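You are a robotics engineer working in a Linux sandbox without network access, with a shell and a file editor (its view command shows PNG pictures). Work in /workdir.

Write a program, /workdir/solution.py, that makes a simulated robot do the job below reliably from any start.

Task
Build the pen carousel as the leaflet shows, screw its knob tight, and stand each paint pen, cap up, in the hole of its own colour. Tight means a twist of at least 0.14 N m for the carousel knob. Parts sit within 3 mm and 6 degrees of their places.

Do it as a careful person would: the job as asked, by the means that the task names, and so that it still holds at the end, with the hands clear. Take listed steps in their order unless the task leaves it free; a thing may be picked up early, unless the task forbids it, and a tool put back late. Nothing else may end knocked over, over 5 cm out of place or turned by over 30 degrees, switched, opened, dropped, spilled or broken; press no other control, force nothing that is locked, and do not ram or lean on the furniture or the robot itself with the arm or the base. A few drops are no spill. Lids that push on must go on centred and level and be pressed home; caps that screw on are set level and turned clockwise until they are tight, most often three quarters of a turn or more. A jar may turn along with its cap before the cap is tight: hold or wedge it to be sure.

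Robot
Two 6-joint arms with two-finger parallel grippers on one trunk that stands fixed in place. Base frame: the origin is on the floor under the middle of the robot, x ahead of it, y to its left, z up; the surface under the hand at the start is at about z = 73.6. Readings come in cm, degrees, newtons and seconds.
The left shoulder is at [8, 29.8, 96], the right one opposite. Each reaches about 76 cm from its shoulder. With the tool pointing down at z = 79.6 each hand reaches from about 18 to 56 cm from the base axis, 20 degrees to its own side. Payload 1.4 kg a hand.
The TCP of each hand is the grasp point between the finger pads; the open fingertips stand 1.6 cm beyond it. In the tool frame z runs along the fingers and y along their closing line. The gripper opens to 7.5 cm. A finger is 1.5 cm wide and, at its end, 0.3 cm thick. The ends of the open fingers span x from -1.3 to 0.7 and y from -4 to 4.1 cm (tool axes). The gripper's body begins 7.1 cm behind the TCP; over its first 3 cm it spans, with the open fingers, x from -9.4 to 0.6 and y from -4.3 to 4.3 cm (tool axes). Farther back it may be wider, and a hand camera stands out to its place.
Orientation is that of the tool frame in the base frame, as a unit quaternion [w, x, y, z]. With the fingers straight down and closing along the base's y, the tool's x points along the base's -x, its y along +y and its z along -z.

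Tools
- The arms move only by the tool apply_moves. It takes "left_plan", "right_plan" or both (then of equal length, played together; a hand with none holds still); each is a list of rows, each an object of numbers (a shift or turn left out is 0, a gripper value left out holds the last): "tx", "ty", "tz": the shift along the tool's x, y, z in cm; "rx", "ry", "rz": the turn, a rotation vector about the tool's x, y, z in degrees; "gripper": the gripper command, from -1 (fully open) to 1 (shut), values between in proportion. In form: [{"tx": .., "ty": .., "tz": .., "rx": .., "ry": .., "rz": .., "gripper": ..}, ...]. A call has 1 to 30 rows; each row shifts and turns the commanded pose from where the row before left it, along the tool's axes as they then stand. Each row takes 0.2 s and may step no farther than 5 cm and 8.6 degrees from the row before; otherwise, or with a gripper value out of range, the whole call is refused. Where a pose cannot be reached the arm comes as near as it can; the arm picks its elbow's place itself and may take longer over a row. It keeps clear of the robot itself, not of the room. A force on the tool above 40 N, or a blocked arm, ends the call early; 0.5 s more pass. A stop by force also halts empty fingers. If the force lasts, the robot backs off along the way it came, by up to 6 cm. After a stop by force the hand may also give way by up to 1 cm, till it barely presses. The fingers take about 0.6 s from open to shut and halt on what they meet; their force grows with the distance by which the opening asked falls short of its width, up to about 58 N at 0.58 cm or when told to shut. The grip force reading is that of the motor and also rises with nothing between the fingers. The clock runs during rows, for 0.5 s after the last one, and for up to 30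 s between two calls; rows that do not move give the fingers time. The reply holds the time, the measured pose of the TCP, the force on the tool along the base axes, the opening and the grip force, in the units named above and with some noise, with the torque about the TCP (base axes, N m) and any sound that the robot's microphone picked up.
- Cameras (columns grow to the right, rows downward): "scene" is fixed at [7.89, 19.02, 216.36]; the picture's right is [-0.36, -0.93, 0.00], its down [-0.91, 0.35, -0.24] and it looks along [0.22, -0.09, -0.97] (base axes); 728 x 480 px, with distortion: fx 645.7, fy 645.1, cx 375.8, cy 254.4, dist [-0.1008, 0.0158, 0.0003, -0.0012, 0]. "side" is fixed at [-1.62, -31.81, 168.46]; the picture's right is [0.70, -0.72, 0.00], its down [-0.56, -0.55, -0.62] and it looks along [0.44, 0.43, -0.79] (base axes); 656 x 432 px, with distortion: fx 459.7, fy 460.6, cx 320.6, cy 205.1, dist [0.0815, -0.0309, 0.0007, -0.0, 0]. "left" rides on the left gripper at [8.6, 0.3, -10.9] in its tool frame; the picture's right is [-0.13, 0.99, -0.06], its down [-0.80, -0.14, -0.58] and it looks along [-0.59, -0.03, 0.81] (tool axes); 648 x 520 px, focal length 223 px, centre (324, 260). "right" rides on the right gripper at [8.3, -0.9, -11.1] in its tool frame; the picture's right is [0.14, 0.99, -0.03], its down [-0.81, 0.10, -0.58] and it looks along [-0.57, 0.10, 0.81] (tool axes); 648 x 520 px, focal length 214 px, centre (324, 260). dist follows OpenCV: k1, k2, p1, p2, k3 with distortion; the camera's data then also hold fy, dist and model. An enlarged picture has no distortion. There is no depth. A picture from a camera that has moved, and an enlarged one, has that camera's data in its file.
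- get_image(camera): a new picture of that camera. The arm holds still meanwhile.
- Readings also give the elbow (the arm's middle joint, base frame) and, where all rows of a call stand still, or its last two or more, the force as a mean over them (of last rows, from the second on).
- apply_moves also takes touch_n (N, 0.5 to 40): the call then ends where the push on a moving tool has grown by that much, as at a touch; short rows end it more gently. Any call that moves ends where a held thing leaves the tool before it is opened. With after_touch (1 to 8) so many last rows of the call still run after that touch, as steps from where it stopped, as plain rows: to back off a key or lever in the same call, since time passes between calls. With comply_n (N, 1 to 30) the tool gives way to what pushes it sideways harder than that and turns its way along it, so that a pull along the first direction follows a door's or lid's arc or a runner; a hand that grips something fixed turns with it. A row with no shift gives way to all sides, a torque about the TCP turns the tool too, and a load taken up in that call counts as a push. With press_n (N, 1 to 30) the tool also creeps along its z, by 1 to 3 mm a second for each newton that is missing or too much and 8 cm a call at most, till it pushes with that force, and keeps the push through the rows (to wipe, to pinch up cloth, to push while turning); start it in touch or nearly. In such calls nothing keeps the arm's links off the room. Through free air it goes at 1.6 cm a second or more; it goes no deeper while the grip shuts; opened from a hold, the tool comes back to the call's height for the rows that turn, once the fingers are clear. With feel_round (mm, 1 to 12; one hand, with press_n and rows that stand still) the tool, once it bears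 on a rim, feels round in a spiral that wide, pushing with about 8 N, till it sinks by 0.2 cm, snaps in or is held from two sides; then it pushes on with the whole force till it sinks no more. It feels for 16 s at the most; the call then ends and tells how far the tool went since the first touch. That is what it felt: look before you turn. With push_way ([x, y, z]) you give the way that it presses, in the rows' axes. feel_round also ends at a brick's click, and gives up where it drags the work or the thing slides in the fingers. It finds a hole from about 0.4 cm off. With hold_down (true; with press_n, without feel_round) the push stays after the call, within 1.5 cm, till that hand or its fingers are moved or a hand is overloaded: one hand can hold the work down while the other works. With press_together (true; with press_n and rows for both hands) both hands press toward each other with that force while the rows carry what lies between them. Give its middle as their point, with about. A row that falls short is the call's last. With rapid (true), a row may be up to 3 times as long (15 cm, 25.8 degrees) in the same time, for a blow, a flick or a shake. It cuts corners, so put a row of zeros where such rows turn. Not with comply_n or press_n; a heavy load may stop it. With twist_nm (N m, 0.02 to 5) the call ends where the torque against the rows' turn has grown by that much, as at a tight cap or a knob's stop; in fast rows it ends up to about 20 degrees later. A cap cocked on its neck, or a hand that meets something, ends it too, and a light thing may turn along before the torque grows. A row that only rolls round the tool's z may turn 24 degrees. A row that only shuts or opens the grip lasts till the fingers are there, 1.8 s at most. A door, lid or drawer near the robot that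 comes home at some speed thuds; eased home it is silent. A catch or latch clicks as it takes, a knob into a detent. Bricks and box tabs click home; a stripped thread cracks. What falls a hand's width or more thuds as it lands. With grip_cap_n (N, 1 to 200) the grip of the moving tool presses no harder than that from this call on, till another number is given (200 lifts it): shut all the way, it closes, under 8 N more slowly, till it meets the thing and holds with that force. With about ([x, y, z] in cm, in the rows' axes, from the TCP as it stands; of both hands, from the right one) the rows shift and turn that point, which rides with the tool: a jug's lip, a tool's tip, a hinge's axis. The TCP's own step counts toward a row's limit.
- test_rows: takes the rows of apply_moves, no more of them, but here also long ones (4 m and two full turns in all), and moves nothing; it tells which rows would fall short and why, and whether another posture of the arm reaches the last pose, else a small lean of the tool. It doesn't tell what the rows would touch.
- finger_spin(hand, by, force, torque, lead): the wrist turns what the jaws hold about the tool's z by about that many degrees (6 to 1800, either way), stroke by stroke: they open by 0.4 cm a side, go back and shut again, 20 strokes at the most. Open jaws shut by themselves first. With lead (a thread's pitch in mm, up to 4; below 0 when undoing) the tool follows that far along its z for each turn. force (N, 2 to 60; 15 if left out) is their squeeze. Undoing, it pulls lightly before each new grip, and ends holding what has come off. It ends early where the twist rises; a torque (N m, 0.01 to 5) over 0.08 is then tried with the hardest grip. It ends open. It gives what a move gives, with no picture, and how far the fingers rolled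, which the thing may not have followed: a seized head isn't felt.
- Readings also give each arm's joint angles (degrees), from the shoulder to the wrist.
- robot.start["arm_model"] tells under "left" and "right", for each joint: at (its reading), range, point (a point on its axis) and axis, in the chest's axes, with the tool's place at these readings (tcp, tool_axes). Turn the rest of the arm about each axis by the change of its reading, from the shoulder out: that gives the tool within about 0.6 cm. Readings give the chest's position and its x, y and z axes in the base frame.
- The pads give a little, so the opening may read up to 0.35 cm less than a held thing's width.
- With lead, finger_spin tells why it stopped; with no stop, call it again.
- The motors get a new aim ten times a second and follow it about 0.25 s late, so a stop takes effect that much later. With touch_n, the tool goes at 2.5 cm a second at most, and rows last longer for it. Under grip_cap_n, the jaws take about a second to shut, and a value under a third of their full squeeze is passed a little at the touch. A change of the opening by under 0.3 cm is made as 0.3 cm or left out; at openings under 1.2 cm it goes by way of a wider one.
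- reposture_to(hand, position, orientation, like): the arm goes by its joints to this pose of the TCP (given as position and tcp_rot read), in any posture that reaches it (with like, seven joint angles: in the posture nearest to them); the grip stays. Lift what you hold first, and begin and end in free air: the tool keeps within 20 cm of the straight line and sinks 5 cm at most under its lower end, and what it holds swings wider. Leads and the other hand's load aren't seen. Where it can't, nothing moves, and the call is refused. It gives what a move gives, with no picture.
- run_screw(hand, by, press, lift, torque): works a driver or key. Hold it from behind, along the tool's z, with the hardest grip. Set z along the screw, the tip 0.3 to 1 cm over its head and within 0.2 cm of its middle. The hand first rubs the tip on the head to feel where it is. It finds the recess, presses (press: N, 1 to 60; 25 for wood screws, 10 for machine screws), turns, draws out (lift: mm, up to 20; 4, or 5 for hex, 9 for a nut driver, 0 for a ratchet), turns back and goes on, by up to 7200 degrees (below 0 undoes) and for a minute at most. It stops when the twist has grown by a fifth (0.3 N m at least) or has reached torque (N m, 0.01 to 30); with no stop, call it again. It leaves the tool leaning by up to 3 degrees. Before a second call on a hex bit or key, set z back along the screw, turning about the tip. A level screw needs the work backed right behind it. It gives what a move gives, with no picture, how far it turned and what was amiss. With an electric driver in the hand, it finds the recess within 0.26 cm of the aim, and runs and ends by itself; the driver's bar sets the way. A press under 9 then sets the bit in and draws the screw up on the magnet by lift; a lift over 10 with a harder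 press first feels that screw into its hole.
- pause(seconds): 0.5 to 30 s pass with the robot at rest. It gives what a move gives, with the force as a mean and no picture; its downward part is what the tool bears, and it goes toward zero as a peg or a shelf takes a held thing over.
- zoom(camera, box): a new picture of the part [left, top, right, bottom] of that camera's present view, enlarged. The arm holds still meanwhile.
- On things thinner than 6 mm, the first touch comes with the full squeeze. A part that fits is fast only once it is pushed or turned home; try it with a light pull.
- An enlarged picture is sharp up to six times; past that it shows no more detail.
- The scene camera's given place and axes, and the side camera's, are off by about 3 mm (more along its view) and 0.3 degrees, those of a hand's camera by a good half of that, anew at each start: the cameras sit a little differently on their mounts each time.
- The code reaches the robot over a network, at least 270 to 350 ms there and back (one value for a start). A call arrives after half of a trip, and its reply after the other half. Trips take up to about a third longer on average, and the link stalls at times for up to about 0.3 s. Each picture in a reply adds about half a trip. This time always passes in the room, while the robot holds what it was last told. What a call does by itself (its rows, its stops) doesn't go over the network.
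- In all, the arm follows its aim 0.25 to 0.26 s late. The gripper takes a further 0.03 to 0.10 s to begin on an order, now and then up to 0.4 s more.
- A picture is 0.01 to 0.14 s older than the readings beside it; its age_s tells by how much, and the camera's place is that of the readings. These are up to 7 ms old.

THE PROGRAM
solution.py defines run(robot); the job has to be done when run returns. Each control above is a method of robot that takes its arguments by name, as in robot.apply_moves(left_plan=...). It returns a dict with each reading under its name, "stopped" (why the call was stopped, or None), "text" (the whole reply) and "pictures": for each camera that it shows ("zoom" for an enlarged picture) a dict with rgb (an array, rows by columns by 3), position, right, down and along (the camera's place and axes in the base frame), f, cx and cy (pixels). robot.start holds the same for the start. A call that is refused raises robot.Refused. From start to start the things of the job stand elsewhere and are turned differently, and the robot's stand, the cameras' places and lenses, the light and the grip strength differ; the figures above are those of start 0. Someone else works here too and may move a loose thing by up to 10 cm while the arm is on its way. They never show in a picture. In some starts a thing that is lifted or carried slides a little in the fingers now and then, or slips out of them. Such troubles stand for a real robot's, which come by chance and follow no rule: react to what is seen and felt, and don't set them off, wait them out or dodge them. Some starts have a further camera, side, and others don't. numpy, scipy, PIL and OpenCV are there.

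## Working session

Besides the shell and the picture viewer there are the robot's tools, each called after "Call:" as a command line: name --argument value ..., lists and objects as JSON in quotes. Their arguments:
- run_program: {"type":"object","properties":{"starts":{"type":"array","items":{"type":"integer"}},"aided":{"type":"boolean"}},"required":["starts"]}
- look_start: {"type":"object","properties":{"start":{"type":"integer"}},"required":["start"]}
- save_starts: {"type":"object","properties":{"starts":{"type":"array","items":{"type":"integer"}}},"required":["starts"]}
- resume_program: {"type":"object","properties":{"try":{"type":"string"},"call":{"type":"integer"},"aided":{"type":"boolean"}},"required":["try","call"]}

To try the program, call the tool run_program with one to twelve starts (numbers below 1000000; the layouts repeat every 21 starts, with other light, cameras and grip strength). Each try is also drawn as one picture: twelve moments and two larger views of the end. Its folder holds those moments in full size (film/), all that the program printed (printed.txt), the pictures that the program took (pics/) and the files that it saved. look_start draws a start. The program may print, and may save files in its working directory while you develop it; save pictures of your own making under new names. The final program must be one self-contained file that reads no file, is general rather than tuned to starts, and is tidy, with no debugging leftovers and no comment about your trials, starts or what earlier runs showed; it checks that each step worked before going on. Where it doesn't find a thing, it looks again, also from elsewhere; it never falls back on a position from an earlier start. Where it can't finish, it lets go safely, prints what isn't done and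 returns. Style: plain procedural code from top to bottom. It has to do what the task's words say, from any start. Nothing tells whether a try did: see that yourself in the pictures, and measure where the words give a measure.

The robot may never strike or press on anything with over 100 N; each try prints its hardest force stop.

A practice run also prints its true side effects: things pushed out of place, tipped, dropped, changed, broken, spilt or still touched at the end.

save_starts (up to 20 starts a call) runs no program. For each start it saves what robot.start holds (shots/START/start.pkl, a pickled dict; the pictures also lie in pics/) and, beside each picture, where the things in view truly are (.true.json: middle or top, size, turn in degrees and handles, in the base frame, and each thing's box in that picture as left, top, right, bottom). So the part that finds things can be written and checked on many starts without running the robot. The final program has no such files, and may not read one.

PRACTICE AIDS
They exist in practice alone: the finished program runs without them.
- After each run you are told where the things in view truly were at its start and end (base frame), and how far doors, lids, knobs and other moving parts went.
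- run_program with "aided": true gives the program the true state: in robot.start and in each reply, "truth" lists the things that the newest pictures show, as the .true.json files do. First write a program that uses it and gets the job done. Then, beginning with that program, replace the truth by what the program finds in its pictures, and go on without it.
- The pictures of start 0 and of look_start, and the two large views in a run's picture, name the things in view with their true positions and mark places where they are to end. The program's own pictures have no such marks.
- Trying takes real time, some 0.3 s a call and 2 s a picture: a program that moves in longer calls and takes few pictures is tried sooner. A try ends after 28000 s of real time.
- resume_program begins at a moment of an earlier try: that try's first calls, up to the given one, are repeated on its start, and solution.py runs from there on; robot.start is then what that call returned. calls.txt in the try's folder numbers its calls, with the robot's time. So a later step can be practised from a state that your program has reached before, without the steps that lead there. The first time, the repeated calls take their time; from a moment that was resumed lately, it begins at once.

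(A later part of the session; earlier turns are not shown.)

View /workdir/v/a.png

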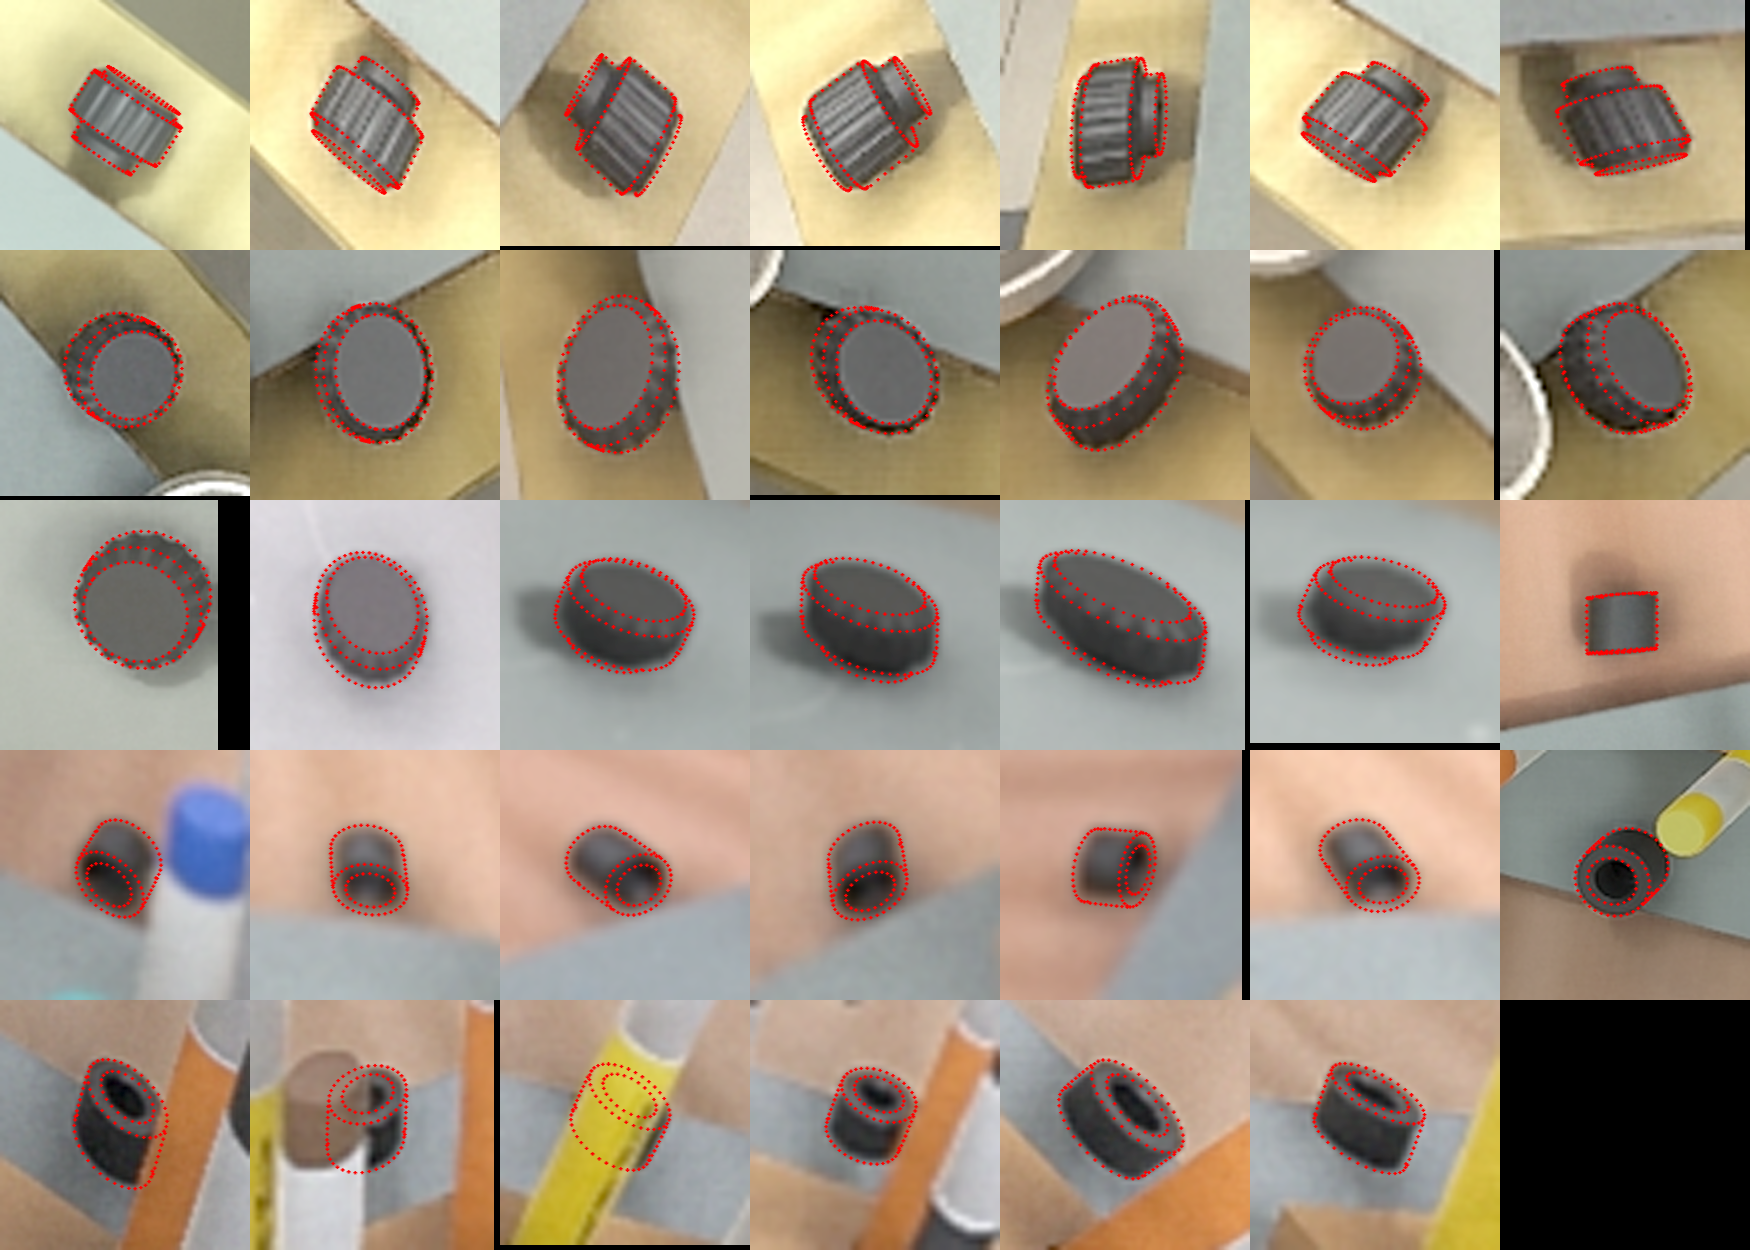

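```bash
cd /workdir && ls -la . src dev tools && wc -l src/* && cat src/00_head.py src/10_geom.py src/20_motion.py src/25_gripper.py
```

```text
.:
total 88
drwxr-xr-x 11 agent agent  4096 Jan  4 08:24 .
drwxr-xr-x 22 root  root   4096 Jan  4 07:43 ..
drwxr-xr-x  2 agent agent  4096 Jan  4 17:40 __pycache__
drwxr-xr-x  2 agent agent  4096 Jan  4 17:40 dev
drwxr-xr-x  2 agent agent  4096 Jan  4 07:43 pics
drwxr-xr-x 40 agent agent  4096 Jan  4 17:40 runs
drwxr-xr-x 22 agent agent  4096 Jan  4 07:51 shots
-rw-r--r--  1 agent agent 43478 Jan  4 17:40 solution.py
drwxr-xr-x  2 agent agent  4096 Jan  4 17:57 src
drwxr-xr-x  3 agent agent  4096 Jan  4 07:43 start0
drwxr-xr-x  2 agent agent  4096 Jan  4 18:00 tools
drwxr-xr-x  2 agent agent  4096 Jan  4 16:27 v

dev:
total 64
drwxr-xr-x  2 agent agent 4096 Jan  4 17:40 .
drwxr-xr-x 11 agent agent 4096 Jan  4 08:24 ..
-rw-r--r--  1 agent agent 4227 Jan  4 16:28 aid.py
-rw-r--r--  1 agent agent 2468 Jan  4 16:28 common.py
-rw-r--r--  1 agent agent 1536 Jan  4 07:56 e1.py
-rw-r--r--  1 agent agent  834 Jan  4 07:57 e2.py
-rw-r--r--  1 agent agent 1768 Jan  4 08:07 e3.py
-rw-r--r--  1 agent agent  970 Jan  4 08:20 e4.py
-rw-r--r--  1 agent agent 1770 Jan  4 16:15 e5.py
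-rw-r--r--  1 agent agent 2089 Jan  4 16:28 e6.py
-rw-r--r--  1 agent agent 2528 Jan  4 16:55 e7.py
-rw-r--r--  1 agent agent 3970 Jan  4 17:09 e8.py
-rw-r--r--  1 agent agent 1288 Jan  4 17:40 e9.py
-rw-r--r--  1 agent agent 4393 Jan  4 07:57 kin.py

src:
total 80
drwxr-xr-x  2 agent agent  4096 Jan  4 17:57 .
drwxr-xr-x 11 agent agent  4096 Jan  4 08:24 ..
-rw-r--r--  1 agent agent   583 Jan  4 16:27 00_head.py
-rw-r--r--  1 agent agent  4965 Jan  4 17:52 10_geom.py
-rw-r--r--  1 agent agent  4116 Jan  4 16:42 20_motion.py
-rw-r--r--  1 agent agent  2088 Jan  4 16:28 25_gripper.py
-rw-r--r--  1 agent agent  5028 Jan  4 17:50 30_pictures.py
-rw-r--r--  1 agent agent  9169 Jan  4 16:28 40_calib.py
-rw-r--r--  1 agent agent  8648 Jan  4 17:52 50_shapes.py
-rw-r--r--  1 agent agent  2700 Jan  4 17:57 55_parts.py
-rw-r--r--  1 agent agent 12036 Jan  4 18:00 60_find.py

tools:
total 512
drwxr-xr-x  2 agent agent   4096 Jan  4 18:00 .
drwxr-xr-x 11 agent agent   4096 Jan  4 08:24 ..
-rw-r--r--  1 agent agent   4111 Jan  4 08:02 ba.py
-rw-r--r--  1 agent agent  23172 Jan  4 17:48 big.pkl
-rw-r--r--  1 agent agent 190692 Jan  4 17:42 body.pkl
-rw-r--r--  1 agent agent   1484 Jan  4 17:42 body.py
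-rw-r--r--  1 agent agent    632 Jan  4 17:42 body2.py
-rw-r--r--  1 agent agent   1067 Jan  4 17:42 body3.py
-rw-r--r--  1 agent agent   2832 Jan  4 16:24 dims.py
-rw-r--r--  1 agent agent   1098 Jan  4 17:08 dims2.py
-rw-r--r--  1 agent agent   1647 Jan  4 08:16 fitkin.py
-rw-r--r--  1 agent agent    542 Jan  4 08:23 fr.py
-rw-r--r--  1 agent agent  59667 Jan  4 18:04 jobs.pkl
-rw-r--r--  1 agent agent    352 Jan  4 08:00 lg.py
-rwxr-xr-x  1 agent agent    109 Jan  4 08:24 mk.sh
-rw-r--r--  1 agent agent    906 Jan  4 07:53 mont.py
-rw-r--r--  1 agent agent   3194 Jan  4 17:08 off.py
-rw-r--r--  1 agent agent 119755 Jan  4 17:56 pens.pkl
-rw-r--r--  1 agent agent    565 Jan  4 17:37 plans.py
-rw-r--r--  1 agent agent    404 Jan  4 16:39 sv.py
-rw-r--r--  1 agent agent   1314 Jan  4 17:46 t1.py
-rw-r--r--  1 agent agent    568 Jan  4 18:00 t10.py
-rw-r--r--  1 agent agent   1937 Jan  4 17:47 t2.py
-rw-r--r--  1 agent agent    637 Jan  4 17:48 t3.py
-rw-r--r--  1 agent agent   2082 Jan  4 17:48 t4.py
-rw-r--r--  1 agent agent   1137 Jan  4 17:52 t5.py
-rw-r--r--  1 agent agent    466 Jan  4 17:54 t6.py
-rw-r--r--  1 agent agent    593 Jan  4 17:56 t7.py
-rw-r--r--  1 agent agent   1110 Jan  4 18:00 t8.py
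-rw-r--r--  1 agent agent    520 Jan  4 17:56 t9.py
-rw-r--r--  1 agent agent    783 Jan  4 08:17 t_cal.py
-rw-r--r--  1 agent agent   2073 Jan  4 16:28 tips.py
-rw-r--r--  1 agent agent    273 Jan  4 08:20 v1.py
   19 src/00_head.py
  139 src/10_geom.py
   98 src/20_motion.py
   43 src/25_gripper.py
  122 src/30_pictures.py
  160 src/40_calib.py
  146 src/50_shapes.py
   43 src/55_parts.py
  224 src/60_find.py
  994 total
"""Builds the pen carousel, screws its knob tight and stands the twelve paint pens in it.

Lengths are in cm and angles in degrees. A pose is a 4 x 4 matrix. The state of the job lives in one
namespace, `job`, that the functions hand to each other.
"""
from types import SimpleNamespace

import cv2
import numpy as np
from scipy.optimize import linear_sum_assignment
from scipy.spatial import ConvexHull

cv2.setNumThreads(1)

SIDE = {"left": 1, "right": -1}
OTHER = {"left": "right", "right": "left"}
UP = np.array([0.0, 0.0, 1.0])
WIDE_OPEN = 7.5
RANDOM = np.random.default_rng(0)


# ---------------------------------------------------------------- poses and arm kinematics

TOOL_DOWN = np.diag([-1.0, 1.0, -1.0, 1.0])
JOINT_LOW = np.array([-140.0, -85.0, -70.0, -174.0, -84.0, -114.0])
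JOINT_HIGH = np.array([140.0, 115.0, 80.0, -4.0, 84.0, 114.0])


def norm(v):
    return np.linalg.norm(v, axis=-1)


def unit(v):
    return v / np.maximum(norm(v), 1e-12)[..., None]


def wrap(angle):
    return (angle + 180) % 360 - 180


def heading(angle):
    a = np.radians(angle)
    return np.stack([np.cos(a), np.sin(a), 0 * a], -1)


def bearing_of(v):
    return np.degrees(np.arctan2(v[..., 1], v[..., 0]))


def grid(xs, ys):
    return np.dstack([*np.meshgrid(xs, ys), np.zeros((len(ys), len(xs)))])


def shift(v):
    v = np.asarray(v, float)
    pose = np.tile(np.eye(4), v.shape[:-1] + (1, 1))
    pose[..., :3, 3] = v
    return pose


def turn(axis, angle):
    i, j = {"x": (1, 2), "y": (2, 0), "z": (0, 1)}[axis]
    a = np.radians(angle)
    pose = np.tile(np.eye(4), np.shape(a) + (1, 1))
    pose[..., i, i] = pose[..., j, j] = np.cos(a)
    pose[..., j, i] = np.sin(a)
    pose[..., i, j] = -np.sin(a)
    return pose


def to_pose(six):
    """The pose for a shift and a rotation vector."""
    pose = shift(six[:3])
    pose[:3, :3] = cv2.Rodrigues(np.radians(np.asarray(six[3:6], float)))[0]
    return pose


def to_six(pose):
    return np.r_[pose[:3, 3], np.degrees(cv2.Rodrigues(pose[:3, :3].copy())[0][:, 0])]


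def inv(pose):
    back = shift(-(pose[..., None, :3, 3] @ pose[..., :3, :3])[..., 0, :])
    back[..., :3, :3] = np.swapaxes(pose[..., :3, :3], -1, -2)
    return back


def apply(pose, points):
    return np.asarray(points, float) @ pose[:3, :3].T + pose[:3, 3]


def swing(a, b):
    """The least rotation that takes direction a to direction b."""
    axis = np.cross(a, b) + 1e-9 * np.cross(a, [0.6, 0.8, 0.0])
    return to_pose(np.r_[0, 0, 0, unit(axis) * angle_between(a, b)])


def angle_between(a, b):
    return np.degrees(np.arctan2(norm(np.cross(a, b)), np.dot(a, b)))


def about(point, rotation):
    return shift(point) @ rotation @ shift(-np.asarray(point))


def tool_pose(point, yaw, lean):
    """The tool at a point, closing level, its fingers leaning from straight down toward the heading yaw."""
    return shift(point) @ turn("z", yaw) @ turn("y", -np.asarray(lean)) @ TOOL_DOWN


def shoulder(hand):
    return np.array([6.0, 30.0 * SIDE[hand], 96.0])


def arm_pose(hand, joints):
    a = np.moveaxis(np.asarray(joints, float), -1, 0)
    return (shift(shoulder(hand)) @ turn("z", a[0]) @ shift([2, 0, 0]) @ turn("y", a[1]) @ shift([0, 0, 26.4])
            @ turn("y", a[2]) @ shift([24.5, 0, 6]) @ turn("y", a[3]) @ shift([0, 0, -7.4])
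            @ turn("x", a[4]) @ turn("z", a[5]) @ shift([-4.4, 0, -16.63]) @ TOOL_DOWN)


def arm_joints(hand, pose):
    """The joint angles for a tool pose; NaN where it is out of reach."""
    wrist = pose[..., :3, :] @ [-4.4, 0, -16.63, 1] - shoulder(hand)
    waist = bearing_of(wrist)
    m = turn("z", -waist) @ pose @ TOOL_DOWN
    pitch = np.arctan2(m[..., 0, 2], m[..., 2, 2])
    side = -np.arcsin(np.clip(m[..., 1, 2], -1, 1))
    roll = np.arctan2(m[..., 1, 0], m[..., 1, 1])
    out, up = norm(wrist[..., :2]) - 2 + 7.4 * np.sin(pitch), wrist[..., 2] + 7.4 * np.cos(pitch)
    upper, fore, span = 26.4, np.hypot(24.5, 6), np.hypot(out, up)
    with np.errstate(invalid="ignore"):
        elbow = np.arccos((span ** 2 - upper ** 2 - fore ** 2) / (2 * upper * fore)) - np.arctan2(24.5, 6)
        lift = np.arctan2(out, up) - np.arccos((span ** 2 + upper ** 2 - fore ** 2) / (2 * span * upper))
    return np.stack([waist, *np.degrees([lift, elbow, pitch - lift - elbow, side, roll])], -1)


def joint_room(hand, pose):
    """How many degrees the joint nearest to its limit has left at a pose; negative where out of reach."""
    joints = arm_joints(hand, pose)
    return np.nan_to_num(np.minimum(joints - JOINT_LOW, JOINT_HIGH - joints), nan=-90).min(-1)


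# Prior spread of an arm's errors: base pose, joint offsets, joint gains, sag of three joints, waist play, tool pose.
ERROR_SPREAD = np.array([0.7] * 3 + [0.8] * 3 + [1.0] * 6 + [0.15] * 6 + [0.25] * 3 + [0.04] + [0.4] * 3 + [3.0] * 3)


def true_pose(hand, errors, joints, play):
    """Where the tool truly is at these joint readings; play (-1 to 1) tells which way the waist last turned."""
    joints = np.asarray(joints, float)
    upper, fore, wrist = np.radians(np.moveaxis(np.cumsum(joints[..., 1:4], -1), -1, 0))
    on_wrist = -12 * np.sin(wrist)
    on_elbow = on_wrist + 34 * np.cos(fore) + 8 * np.sin(fore)
    load = np.stack([on_elbow / 50 + np.sin(upper), on_elbow / 50, on_wrist / 12], -1)
    bent = joints * (1 + errors[12:18] / 50) + errors[6:12]
    bent[..., 1:4] += (errors[18:21] + [0.3, 0.1, 0.3]) * load
    bent[..., 0] -= (errors[21] + 0.1) * play
    return about(shoulder(hand), to_pose(errors[:6])) @ arm_pose(hand, bent) @ to_pose(errors[22:])


# ---------------------------------------------------------------- moving

def read_pose(reply, hand):
    w, *axis = reply[hand + "_tcp_rot"]
    angle = 2 * np.degrees(np.arctan2(norm(axis), w))
    return to_pose(np.r_[reply[hand + "_position"], unit(np.array(axis)) * angle])


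def take_readings(job, reply):
    job.reply = reply
    for hand in SIDE:
        joints = arm_joints(hand, read_pose(reply, hand))
        job.play[hand] = np.clip(job.play[hand] + 10 * (joints[0] - job.joints.get(hand, joints)[0]), -1, 1)
        job.joints[hand] = joints


def tool_now(job, hand):
    return true_pose(hand, job.errors[hand], job.joints[hand], job.play[hand])


def gap(job, hand):
    return job.reply[hand + "_finger_gap"]


def reading_for(job, hand, pose):
    """The pose that the arm reads when its tool truly is at this one."""
    reading = pose @ inv(to_pose(job.errors[hand][22:]))
    for _ in range(3):
        truly = true_pose(hand, job.errors[hand], arm_joints(hand, reading), job.play[hand])
        reading = reading @ inv(truly) @ pose
    return reading


def send(job, paths, opening=None, **options):
    """Runs the hands through lists of commanded poses; tells whether they got to the end."""
    length = max(map(len, paths.values()))
    for first in range(0, length, 30):
        plans = {}
        for hand, path in paths.items():
            plans[hand + "_plan"] = []
            for i in range(first, min(first + 30, length)):
                pose = path[min(i, len(path) - 1)]
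                row = dict(zip(("tx", "ty", "tz", "rx", "ry", "rz"), to_six(inv(job.command[hand]) @ pose).round(5).tolist()))
                if opening is not None:
                    row["gripper"] = float(np.clip(1 - 2 * opening / WIDE_OPEN, -1, 1))
                plans[hand + "_plan"].append(row)
                job.command[hand] = pose
        take_readings(job, job.robot.apply_moves(**plans, **options))
        lags = np.array([to_six(inv(job.command[hand]) @ read_pose(job.reply, hand)) for hand in paths])
        fell_short = job.reply["stopped"] or norm(lags[:, :3]).max() > 1.2 or norm(lags[:, 3:]).max() > 6
        if fell_short or "press_n" in options or "comply_n" in options:
            job.command.update({hand: read_pose(job.reply, hand) for hand in paths})
        if fell_short:
            return False
    return True


def line(start, end, step):
    """Poses along the straight way between two, at most step apart."""
    change = to_six(inv(start) @ end)
    count = int(max(norm(change[:3]) / step, norm(change[3:]) / min(5, 6 * step))) + 1
    return np.array([start @ to_pose(change * (i + 1) / count) for i in range(count)])


def joint_path(hand, start, end):
    """Poses along the way between two on which all joints turn evenly."""
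    a, b = arm_joints(hand, start), arm_joints(hand, end)
    fine = arm_pose(hand, np.linspace(a, b, 9))
    steps = np.array([to_six(inv(p) @ q) for p, q in zip(fine, fine[1:])])
    count = int(8 * max(norm(steps[:, :3]).max() / 3, norm(steps[:, 3:]).max() / 6)) + 1
    return arm_pose(hand, np.linspace(a, b, count + 1)[1:])


def glide(job, hand, pose, step=1.0, **options):
    """Moves the tool in a straight line to a true pose."""
    return send(job, {hand: line(job.command[hand], reading_for(job, hand, pose), step)}, **options)


def nudge(job, hand, way, step=0.5, **options):
    """Shifts the commanded pose along the base's axes."""
    return send(job, {hand: line(job.command[hand], shift(way) @ job.command[hand], step)}, **options)


def settle(job, hand, pose, within, point=(0, 0, 0)):
    """Corrects the lag of the joints till a point of the tool is level-wise that near to its place."""
    for attempt in range(14):
        miss = apply(pose, point) - apply(tool_now(job, hand), point)
        if norm(miss * [1, 1, 0.5]) < within * (1 + attempt / 10):
            return True
        if not nudge(job, hand, 0.8 * miss * min(1, 0.5 / norm(miss))):
            break
    return False


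def set_fingers(job, hand, opening, **options):
    send(job, {hand: [job.command[hand]] * 3}, opening, **options)


# ---------------------------------------------------------------- the gripper's shape

def convex(corners):
    hull = ConvexHull(corners)
    return SimpleNamespace(corners=hull.points, faces=np.unique(hull.equations.round(4), axis=0))


def block(xs, ys, zs):
    return convex([(x, y, z) for x in xs for y in ys for z in zs])


def finger_piece(*cuts):
    """A piece of a finger between two cuts (z, least x, thickness), with y counted from its pad."""
    return convex([(x, y, z) for z, back, thick in cuts for x in (back, 0.6) for y in (0, thick)])


FINGER = [finger_piece((1.5, -0.9, 0.3), (-1.5, -3.6, 0.85)), finger_piece((-1.5, -3.6, 0.85), (-5.5, -9.4, 2.6)),
          finger_piece((-5.5, -10, 2.6), (-7.1, -10, 2.6))]
HAND_BODY = [block((-9.6, 0.7), (-4.3, 4.3), (-10.5, -6.3)), block((-7.4, -1.4), (-3, 3), (-20, -10)),
             block((-2, 10), (-1.8, 1.8), (-13.8, -10.8))]


def gripper_distance(points, opening, body=HAND_BODY):
    """How far points, given in the tool's axes, lie outside the gripper."""
    mirrored = np.stack([points[..., 0], np.abs(points[..., 1]) - opening / 2, points[..., 2]], -1)
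    return np.min([(p @ piece.faces[:, :3].T + piece.faces[:, 3]).max(-1)
                   for p, pieces in ((mirrored, FINGER), (points, body)) for piece in pieces], 0)


def behind_hands(hands, eye, points):
    """Which points a gripper hides from the eye; hands are pairs of a tool pose and an opening."""
    hidden = np.zeros(len(points), bool)
    for tool, opening in hands:
        frames = [(shift([0, -opening / 2, 0]) @ np.diag([1, side, 1, 1]) @ inv(tool), FINGER) for side in (1, -1)]
        for frame, pieces in frames + [(inv(tool), HAND_BODY[:2])]:
            start, way = apply(frame, points), (eye - points) @ frame[:3, :3].T
            for piece in pieces:
                rate = way @ piece.faces[:, :3].T + 1e-12
                crossing = (0.12 - start @ piece.faces[:, :3].T - piece.faces[:, 3]) / rate
                hidden |= np.where(rate < 0, crossing, 0).max(1) < np.where(rate > 0, crossing, 1).min(1)
    return hidden
```

```bash
cd /workdir && cat src/30_pictures.py src/40_calib.py
```

```text
# ---------------------------------------------------------------- pictures

def camera_pose(picture):
    pose = shift(picture["position"])
    u, _, v = np.linalg.svd(np.stack([picture[k] for k in ("right", "down", "along")], 1))
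    pose[:3, :3] = u @ v
    return pose


def camera_now(job, camera):
    return tool_now(job, camera) @ job.true_mount[camera] if camera in SIDE else job.true_mount[camera]


def take_view(job, camera, box=None):
    """A picture with all that is needed to measure in it."""
    if box is None:
        picture = job.robot.get_image(camera=camera)["pictures"][camera]
    else:
        picture = job.robot.zoom(camera=camera, box=[int(round(b)) for b in box])["pictures"]["zoom"]
    view = SimpleNamespace(camera=camera, rgb=np.ascontiguousarray(picture["rgb"]), f=picture["f"],
                           centre=np.array([picture["cx"], picture["cy"]]) - 0.5)
    if camera in SIDE:
        view.joints = job.joints[camera] = arm_joints(camera, camera_pose(picture) @ inv(job.mount[camera]))
        view.play = job.play[camera]
    view.pose = camera_now(job, camera)
    view.hands = [(tool_now(job, hand), gap(job, hand)) for hand in SIDE]
    return view


def full_pixels(job, camera, points):
    """Where points lie in a camera's whole, distorted picture."""
    lens, local = job.lenses[camera], apply(inv(camera_now(job, camera)), points)
    flat = local[..., :2] / np.maximum(local[..., 2:], 0.1)
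    square = norm(flat)[..., None] ** 2
    k1, k2 = lens.get("dist", (0, 0))[:2]
    return lens["f"] * flat * (1 + k1 * square + k2 * square ** 2) + [lens["cx"], lens["cy"]]


def look_at(job, camera, point, radius):
    """An enlarged view of the ball round a point."""
    size = np.array(job.lenses[camera]["rgb"].shape[1::-1], float)
    axes = camera_now(job, camera)[:3, :3].T
    pixels = np.clip(full_pixels(job, camera, point + radius * np.r_[axes, -axes]), 0, size)
    span = size * np.clip((np.ptp(pixels, axis=0) / size).max(), 1 / 6, 1)
    corner = np.clip((pixels.min(0) + pixels.max(0) - span) / 2, 0, size - span)
    return take_view(job, camera, np.r_[corner, corner + span])


def project(view, points):
    """Pixel indices of points in a view."""
    local = (np.asarray(points, float) - view.pose[:3, 3]) @ view.pose[:3, :3]
    return view.f * local[..., :2] / np.maximum(local[..., 2:], 0.1) + view.centre


def rays(view, pixels):
    flat = (np.asarray(pixels, float) - view.centre) / view.f
    return unit(flat @ view.pose[:3, :2].T + view.pose[:3, 2])


def at_height(view, points, z):
    """Where the camera's rays through points meet the height z."""
    eye = view.pose[:3, 3]
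    way = np.asarray(points, float) - eye
    return eye + way * ((z - eye[2]) / way[..., 2])[..., None]


def sample(image, pixels):
    pixels = np.asarray(pixels, np.float32)
    grid = pixels.reshape(len(pixels), -1, 2)
    return cv2.remap(image, grid, None, cv2.INTER_LINEAR).reshape(pixels.shape[:-1] + image.shape[2:])


def in_picture(view, pixels, margin=2):
    height, width = view.rgb.shape[:2]
    return ((pixels > margin) & (pixels < np.array([width, height]) - 1 - margin)).all(-1)


def altered(view, **changes):
    return SimpleNamespace(**{**vars(view), **changes})


def pixels_per_cm(view, point):
    return view.f / max((point - view.pose[:3, 3]) @ view.pose[:3, 2], 3)


def nearest_views(views, point, radius, count):
    """Cut-outs round a point from the views that show it largest."""
    cuts = []
    for view in sorted(views, key=lambda v: norm(v.pose[:3, 3] - point) / v.f):
        middle, half = project(view, point), (1.3 * radius + 1.5) * pixels_per_cm(view, point)
        if len(cuts) < count and in_picture(view, middle, half / 3) and not behind_hands(view.hands, view.pose[:3, 3], point[None])[0]:
            low, high = np.maximum(middle - half, 0).astype(int), (middle + half).astype(int)
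            cuts.append(altered(view, rgb=view.rgb[low[1]:high[1], low[0]:high[0]].copy(), centre=view.centre - low))
    return cuts


def grey(rgb):
    return cv2.cvtColor(rgb, cv2.COLOR_RGB2GRAY)


PLAN_CORNER, PLAN_STEP, PLAN_SIZE = np.array([12.0, -62.0]), 0.1, (700, 1440)


def plan_view(view, image, z):
    """An image of the view, redrawn as a plan of the table at height z: x along its columns, y along its rows."""
    grid = np.c_[PLAN_STEP * np.eye(3)[:, :2], np.r_[PLAN_CORNER, z] - view.pose[:3, 3]]
    lens = np.array([[view.f, 0, view.centre[0]], [0, view.f, view.centre[1]], [0, 0, 1]])
    warp = lens @ view.pose[:3, :3].T @ grid
    plan = cv2.warpPerspective(image, warp, PLAN_SIZE, flags=cv2.INTER_LINEAR | cv2.WARP_INVERSE_MAP)
    plan[warp[2, 0] * np.arange(PLAN_SIZE[0]) + warp[2, 2] < -warp[2, 1] * np.arange(PLAN_SIZE[1])[:, None]] = 0
    return plan


def from_plan(pixels, z):
    xy = PLAN_CORNER + PLAN_STEP * np.asarray(pixels, float)
    return np.concatenate([xy, np.full(xy.shape[:-1] + (1,), z)], -1)


def to_plan(points):
    return (np.asarray(points)[..., :2] - PLAN_CORNER) / PLAN_STEP


# ---------------------------------------------------------------- calibration of the arms and cameras

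def gripper_mask(views):
    """The pixels of a hand's camera that stay dark in all its views: the gripper itself."""
    brightest = np.sort([grey(v.rgb) for v in views], 0)[-2]
    dark = cv2.morphologyEx((brightest < 0.7 * np.median(brightest)).astype(np.uint8), cv2.MORPH_OPEN, np.ones((3, 3)))
    return cv2.dilate(dark, np.ones((15, 15))) > 0


def features(view, hidden, z):
    """SIFT features of a view as it is and of its plan of the table: (pixels, descriptors, plan pixels) of each."""
    sift = cv2.SIFT_create(900, contrastThreshold=0.02, enable_precise_upscale=True)
    image, free = grey(view.rgb), np.uint8(~hidden)
    near = np.zeros(PLAN_SIZE[::-1], np.uint8)
    cv2.circle(near, to_plan(view.pose[:3, 3]).astype(int).tolist(), int(0.2 * view.f / PLAN_STEP), 1, -1)
    near &= cv2.erode(plan_view(view, free, z), np.ones((15, 15)))
    x, y, w, h = cv2.boundingRect(near)
    window = np.s_[y:y + max(h, 16), x:x + max(w, 16)]
    found = []
    for on_plan, picture, mask in ((False, image, free), (True, plan_view(view, image, z)[window], near[window])):
        keys, words = sift.detectAndCompute(picture, mask)
        spots = np.array([k.pt for k in keys]).reshape(-1, 2) + np.multiply(on_plan, [x, y])
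        words = np.sqrt(words / words.sum(1, keepdims=True)) if keys else np.zeros((0, 128))
        found.append((project(view, from_plan(spots, z)) if on_plan else spots, np.float16(words), spots))
    return found


def match_features(view_a, view_b, a, b, on_plan):
    """Pairs of indices of the features that look alike and fit one motion between the views."""
    if min(len(a[0]), len(b[0])) < 8:
        return []
    likeness = np.float32(a[1]) @ np.float32(b[1]).T
    if on_plan:
        for k in (0, 1):
            likeness[np.abs(np.float32(a[2][:, k, None]) - np.float32(b[2][:, k])) > 7 / PLAN_STEP] = 0.7
    rows = np.arange(len(likeness))
    best, back = likeness.argmax(1), likeness.argmax(0)
    first = likeness[rows, best]
    likeness[rows, best] = 0
    rows = rows[(1 - first < 0.52 * (1 - likeness.max(1))) & (back[best] == rows) & (first > 0.9)]
    if len(rows) < 10:
        return []
    flat_a, flat_b = (a[0][rows] - view_a.centre) / view_a.f, (b[0][best[rows]] - view_b.centre) / view_b.f
    fits = cv2.findEssentialMat(flat_a, flat_b, np.eye(3), cv2.RANSAC, 0.99, 0.004, 60)[1]
    if fits is None or fits.sum() < 10:
        return []
    return [(i, best[i]) for i in rows[fits[:, 0] > 0]]


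def find_tracks(views, found):
    """Points seen in three or more views: their places, and rows of (view, point, pixel)."""
    parent = {}

    def root(key):
        while parent.setdefault(key, key) != key:
            key = parent[key]
        return key

    for i in range(len(views)):
        for j in range(i):
            for kind in (0, 1) if views[i].camera in SIDE or views[j].camera in SIDE else ():
                for a, b in match_features(views[i], views[j], found[i][kind], found[j][kind], kind):
                    parent[root((i, *found[i][kind][0][a]))] = root((j, *found[j][kind][0][b]))
    tracks = {}
    for key in list(parent):
        tracks.setdefault(root(key), []).append(key)
    points, sightings = [], []
    for track in tracks.values():
        if len(track) < 3 or len({key[0] for key in track}) < len(track):
            continue
        eyes = np.array([views[key[0]].pose[:3, 3] for key in track])
        ways = np.array([rays(views[key[0]], key[1:]) for key in track])
        across = np.eye(3) - ways[:, :, None] * ways[:, None]
        point = np.linalg.solve(across.sum(0) + 1e-9 * np.eye(3), np.einsum("nij,nj->i", across, eyes))
        if (unit(point - eyes) * ways).sum(1).min() > 0.99 and norm(point - eyes).min() > 8 and (ways @ ways.T).min() < 0.99:
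            sightings += [(key[0], len(points), *key[1:]) for key in track]
            points.append(point)
    return np.array(points), np.array(sightings)


def view_poses(job, views, unknowns):
    """The cameras' true poses, given both arms' errors and the scene camera's in one vector."""
    poses = np.tile(job.mount["scene"] @ to_pose(unknowns[-6:]), (len(views), 1, 1))
    for hand, errors in zip(SIDE, unknowns[:-6].reshape(2, -1)):
        own = [i for i, v in enumerate(views) if v.camera == hand]
        joints, play = [views[i].joints for i in own], np.array([views[i].play for i in own])
        poses[own] = true_pose(hand, errors, joints, play) @ job.mount[hand]
    return poses


def adjust_bundle(job, views, points, sightings):
    """Fits the arms' and the scene camera's errors to the tracks; gives them and the median miss in pixels."""
    prior = np.r_[ERROR_SPREAD, ERROR_SPREAD, 0.25, 0.25, 0.4, 0.25, 0.25, 0.25] ** -2.0
    unknowns = np.zeros(len(prior))
    seen_in, seen = sightings[:, 0].astype(int), sightings[:, 1].astype(int)
    focal = np.array([v.f for v in views])[seen_in, None]
    flat = (sightings[:, 2:] - np.array([v.centre for v in views])[seen_in]) / focal
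    gain = np.minimum(focal, 900)
    for step in range(22):
        poses = view_poses(job, views, unknowns)
        if step % 6 == 0:
            rates = np.array([view_poses(job, views, unknowns + e) - poses for e in 1e-4 * np.eye(len(prior))]) * 1e4
            spin = rates[..., :3, :3] @ poses[:, :3, :3].transpose(0, 2, 1)
            by_unknown = np.concatenate([rates[..., :3, 3], spin[..., [2, 0, 1], [1, 2, 0]]], -1).reshape(len(prior), -1)
        way, axes = points[seen] - poses[seen_in, :3, 3], poses[seen_in, :3, :3].transpose(0, 2, 1)
        local = np.einsum("nij,nj->ni", axes, way)
        depth = np.maximum(local[:, 2:], 3)
        miss = (local[:, :2] / depth - flat) * gain
        weight = 1 / np.hypot(1, norm(miss) / max(0.5, 15 * 0.75 ** step))[:, None]
        by_point = (axes[:, :2] - (local[:, :2] / depth)[..., None] * axes[:, 2:]) * (weight * gain / depth)[..., None]
        rows = np.concatenate([-by_point, np.cross(by_point, way[:, None]), by_point, (miss * weight)[..., None]], 2)
        products = rows.transpose(0, 2, 1) @ rows
        of_view, of_point = np.zeros((len(views), 6, 10)), np.zeros((len(points), 3, 4))
        np.add.at(of_view, seen_in, products[:, :6])
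        np.add.at(of_point, seen, products[:, 6:9, 6:])
        mixed = np.zeros((len(points), 3, len(views), 6))
        mixed[seen, :, seen_in] = products[:, 6:9, :6]
        mixed = np.concatenate([mixed.reshape(len(points), 3, -1), of_point[..., 3:]], 2)
        solved = np.linalg.inv(of_point[..., :3] + 1e-3 * np.eye(3)) @ mixed
        system = -mixed[..., :-1].reshape(3 * len(points), -1).T @ solved.reshape(3 * len(points), -1)
        for i, block in enumerate(of_view):
            system[6 * i:6 * i + 6, 6 * i:6 * i + 6] += block[:, :6]
            system[6 * i:6 * i + 6, -1] += block[:, 9]
        change = -np.linalg.solve(by_unknown @ system[:, :-1] @ by_unknown.T + np.diag(prior),
                                  by_unknown @ system[:, -1] + prior * unknowns)
        unknowns += change
        points = points - solved @ np.r_[change @ by_unknown, 1]
    return unknowns, np.median(norm(miss))


def finger_offset(job, hand, views):
    """The shift of the tool that puts the fingers where the hand's camera sees them."""
    corners = np.array([(0.6, 1.55, -3.2), (0.6, 0.83, -1.6), (0.6, 0.52, -0.3), (0.6, 0.24, 1.4), (0.6, -0.05, 1.4),
                        (-0.9, 0.02, 1.45), (-3.6, 0.17, -1.5)]) + [0, WIDE_OPEN / 2, 0]
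    points = np.linspace(corners[:-1], corners[1:], 8)[1:-1].reshape(-1, 3)
    tangents = np.tile(unit(np.diff(corners, axis=0)), (6, 1))
    fingers = SimpleNamespace(points=np.r_[points, points * [1, -1, 1]], tangents=np.r_[tangents, tangents * [1, -1, 1]],
                              tubes=np.zeros((0, 4)), height=0)
    bright = np.sort([grey(v.rgb) for v in views], 0)[-5:].mean(0).astype(np.uint8)
    view = SimpleNamespace(rgb=np.dstack([bright] * 3), f=views[0].f, centre=views[0].centre, pose=job.mount[hand], hands=[])
    return locate(fingers, [np.eye(4)], 1.0, [view], [0.25, 0.25, 0.3, 0, 0, 0, 0]).pose


def calibrate(job, views):
    """Learns from overlapping views how the arms and the cameras are off their readings."""
    own = {hand: [v for v in views if v.camera == hand] for hand in SIDE}
    masks = {hand: gripper_mask(own[hand]) for hand in SIDE}
    found = [features(v, masks.get(v.camera, np.zeros(v.rgb.shape[:2], bool)), job.mat_z) for v in views]
    unknowns, miss = adjust_bundle(job, views, *find_tracks(views, found))
    job.true_mount["scene"] = job.mount["scene"] @ to_pose(unknowns[-6:])
    for hand, errors in zip(SIDE, unknowns[:-6].reshape(2, -1)):
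        offset = finger_offset(job, hand, own[hand])
        job.errors[hand] = np.r_[errors[:22], to_six(to_pose(errors[22:]) @ offset)]
        job.true_mount[hand] = inv(offset) @ job.mount[hand]
    for view, pose in zip(views, view_poses(job, views, unknowns)):
        view.pose = pose
        view.hands = [(pose @ inv(job.true_mount[view.camera]), WIDE_OPEN)] if view.camera in SIDE else []
    return miss
```

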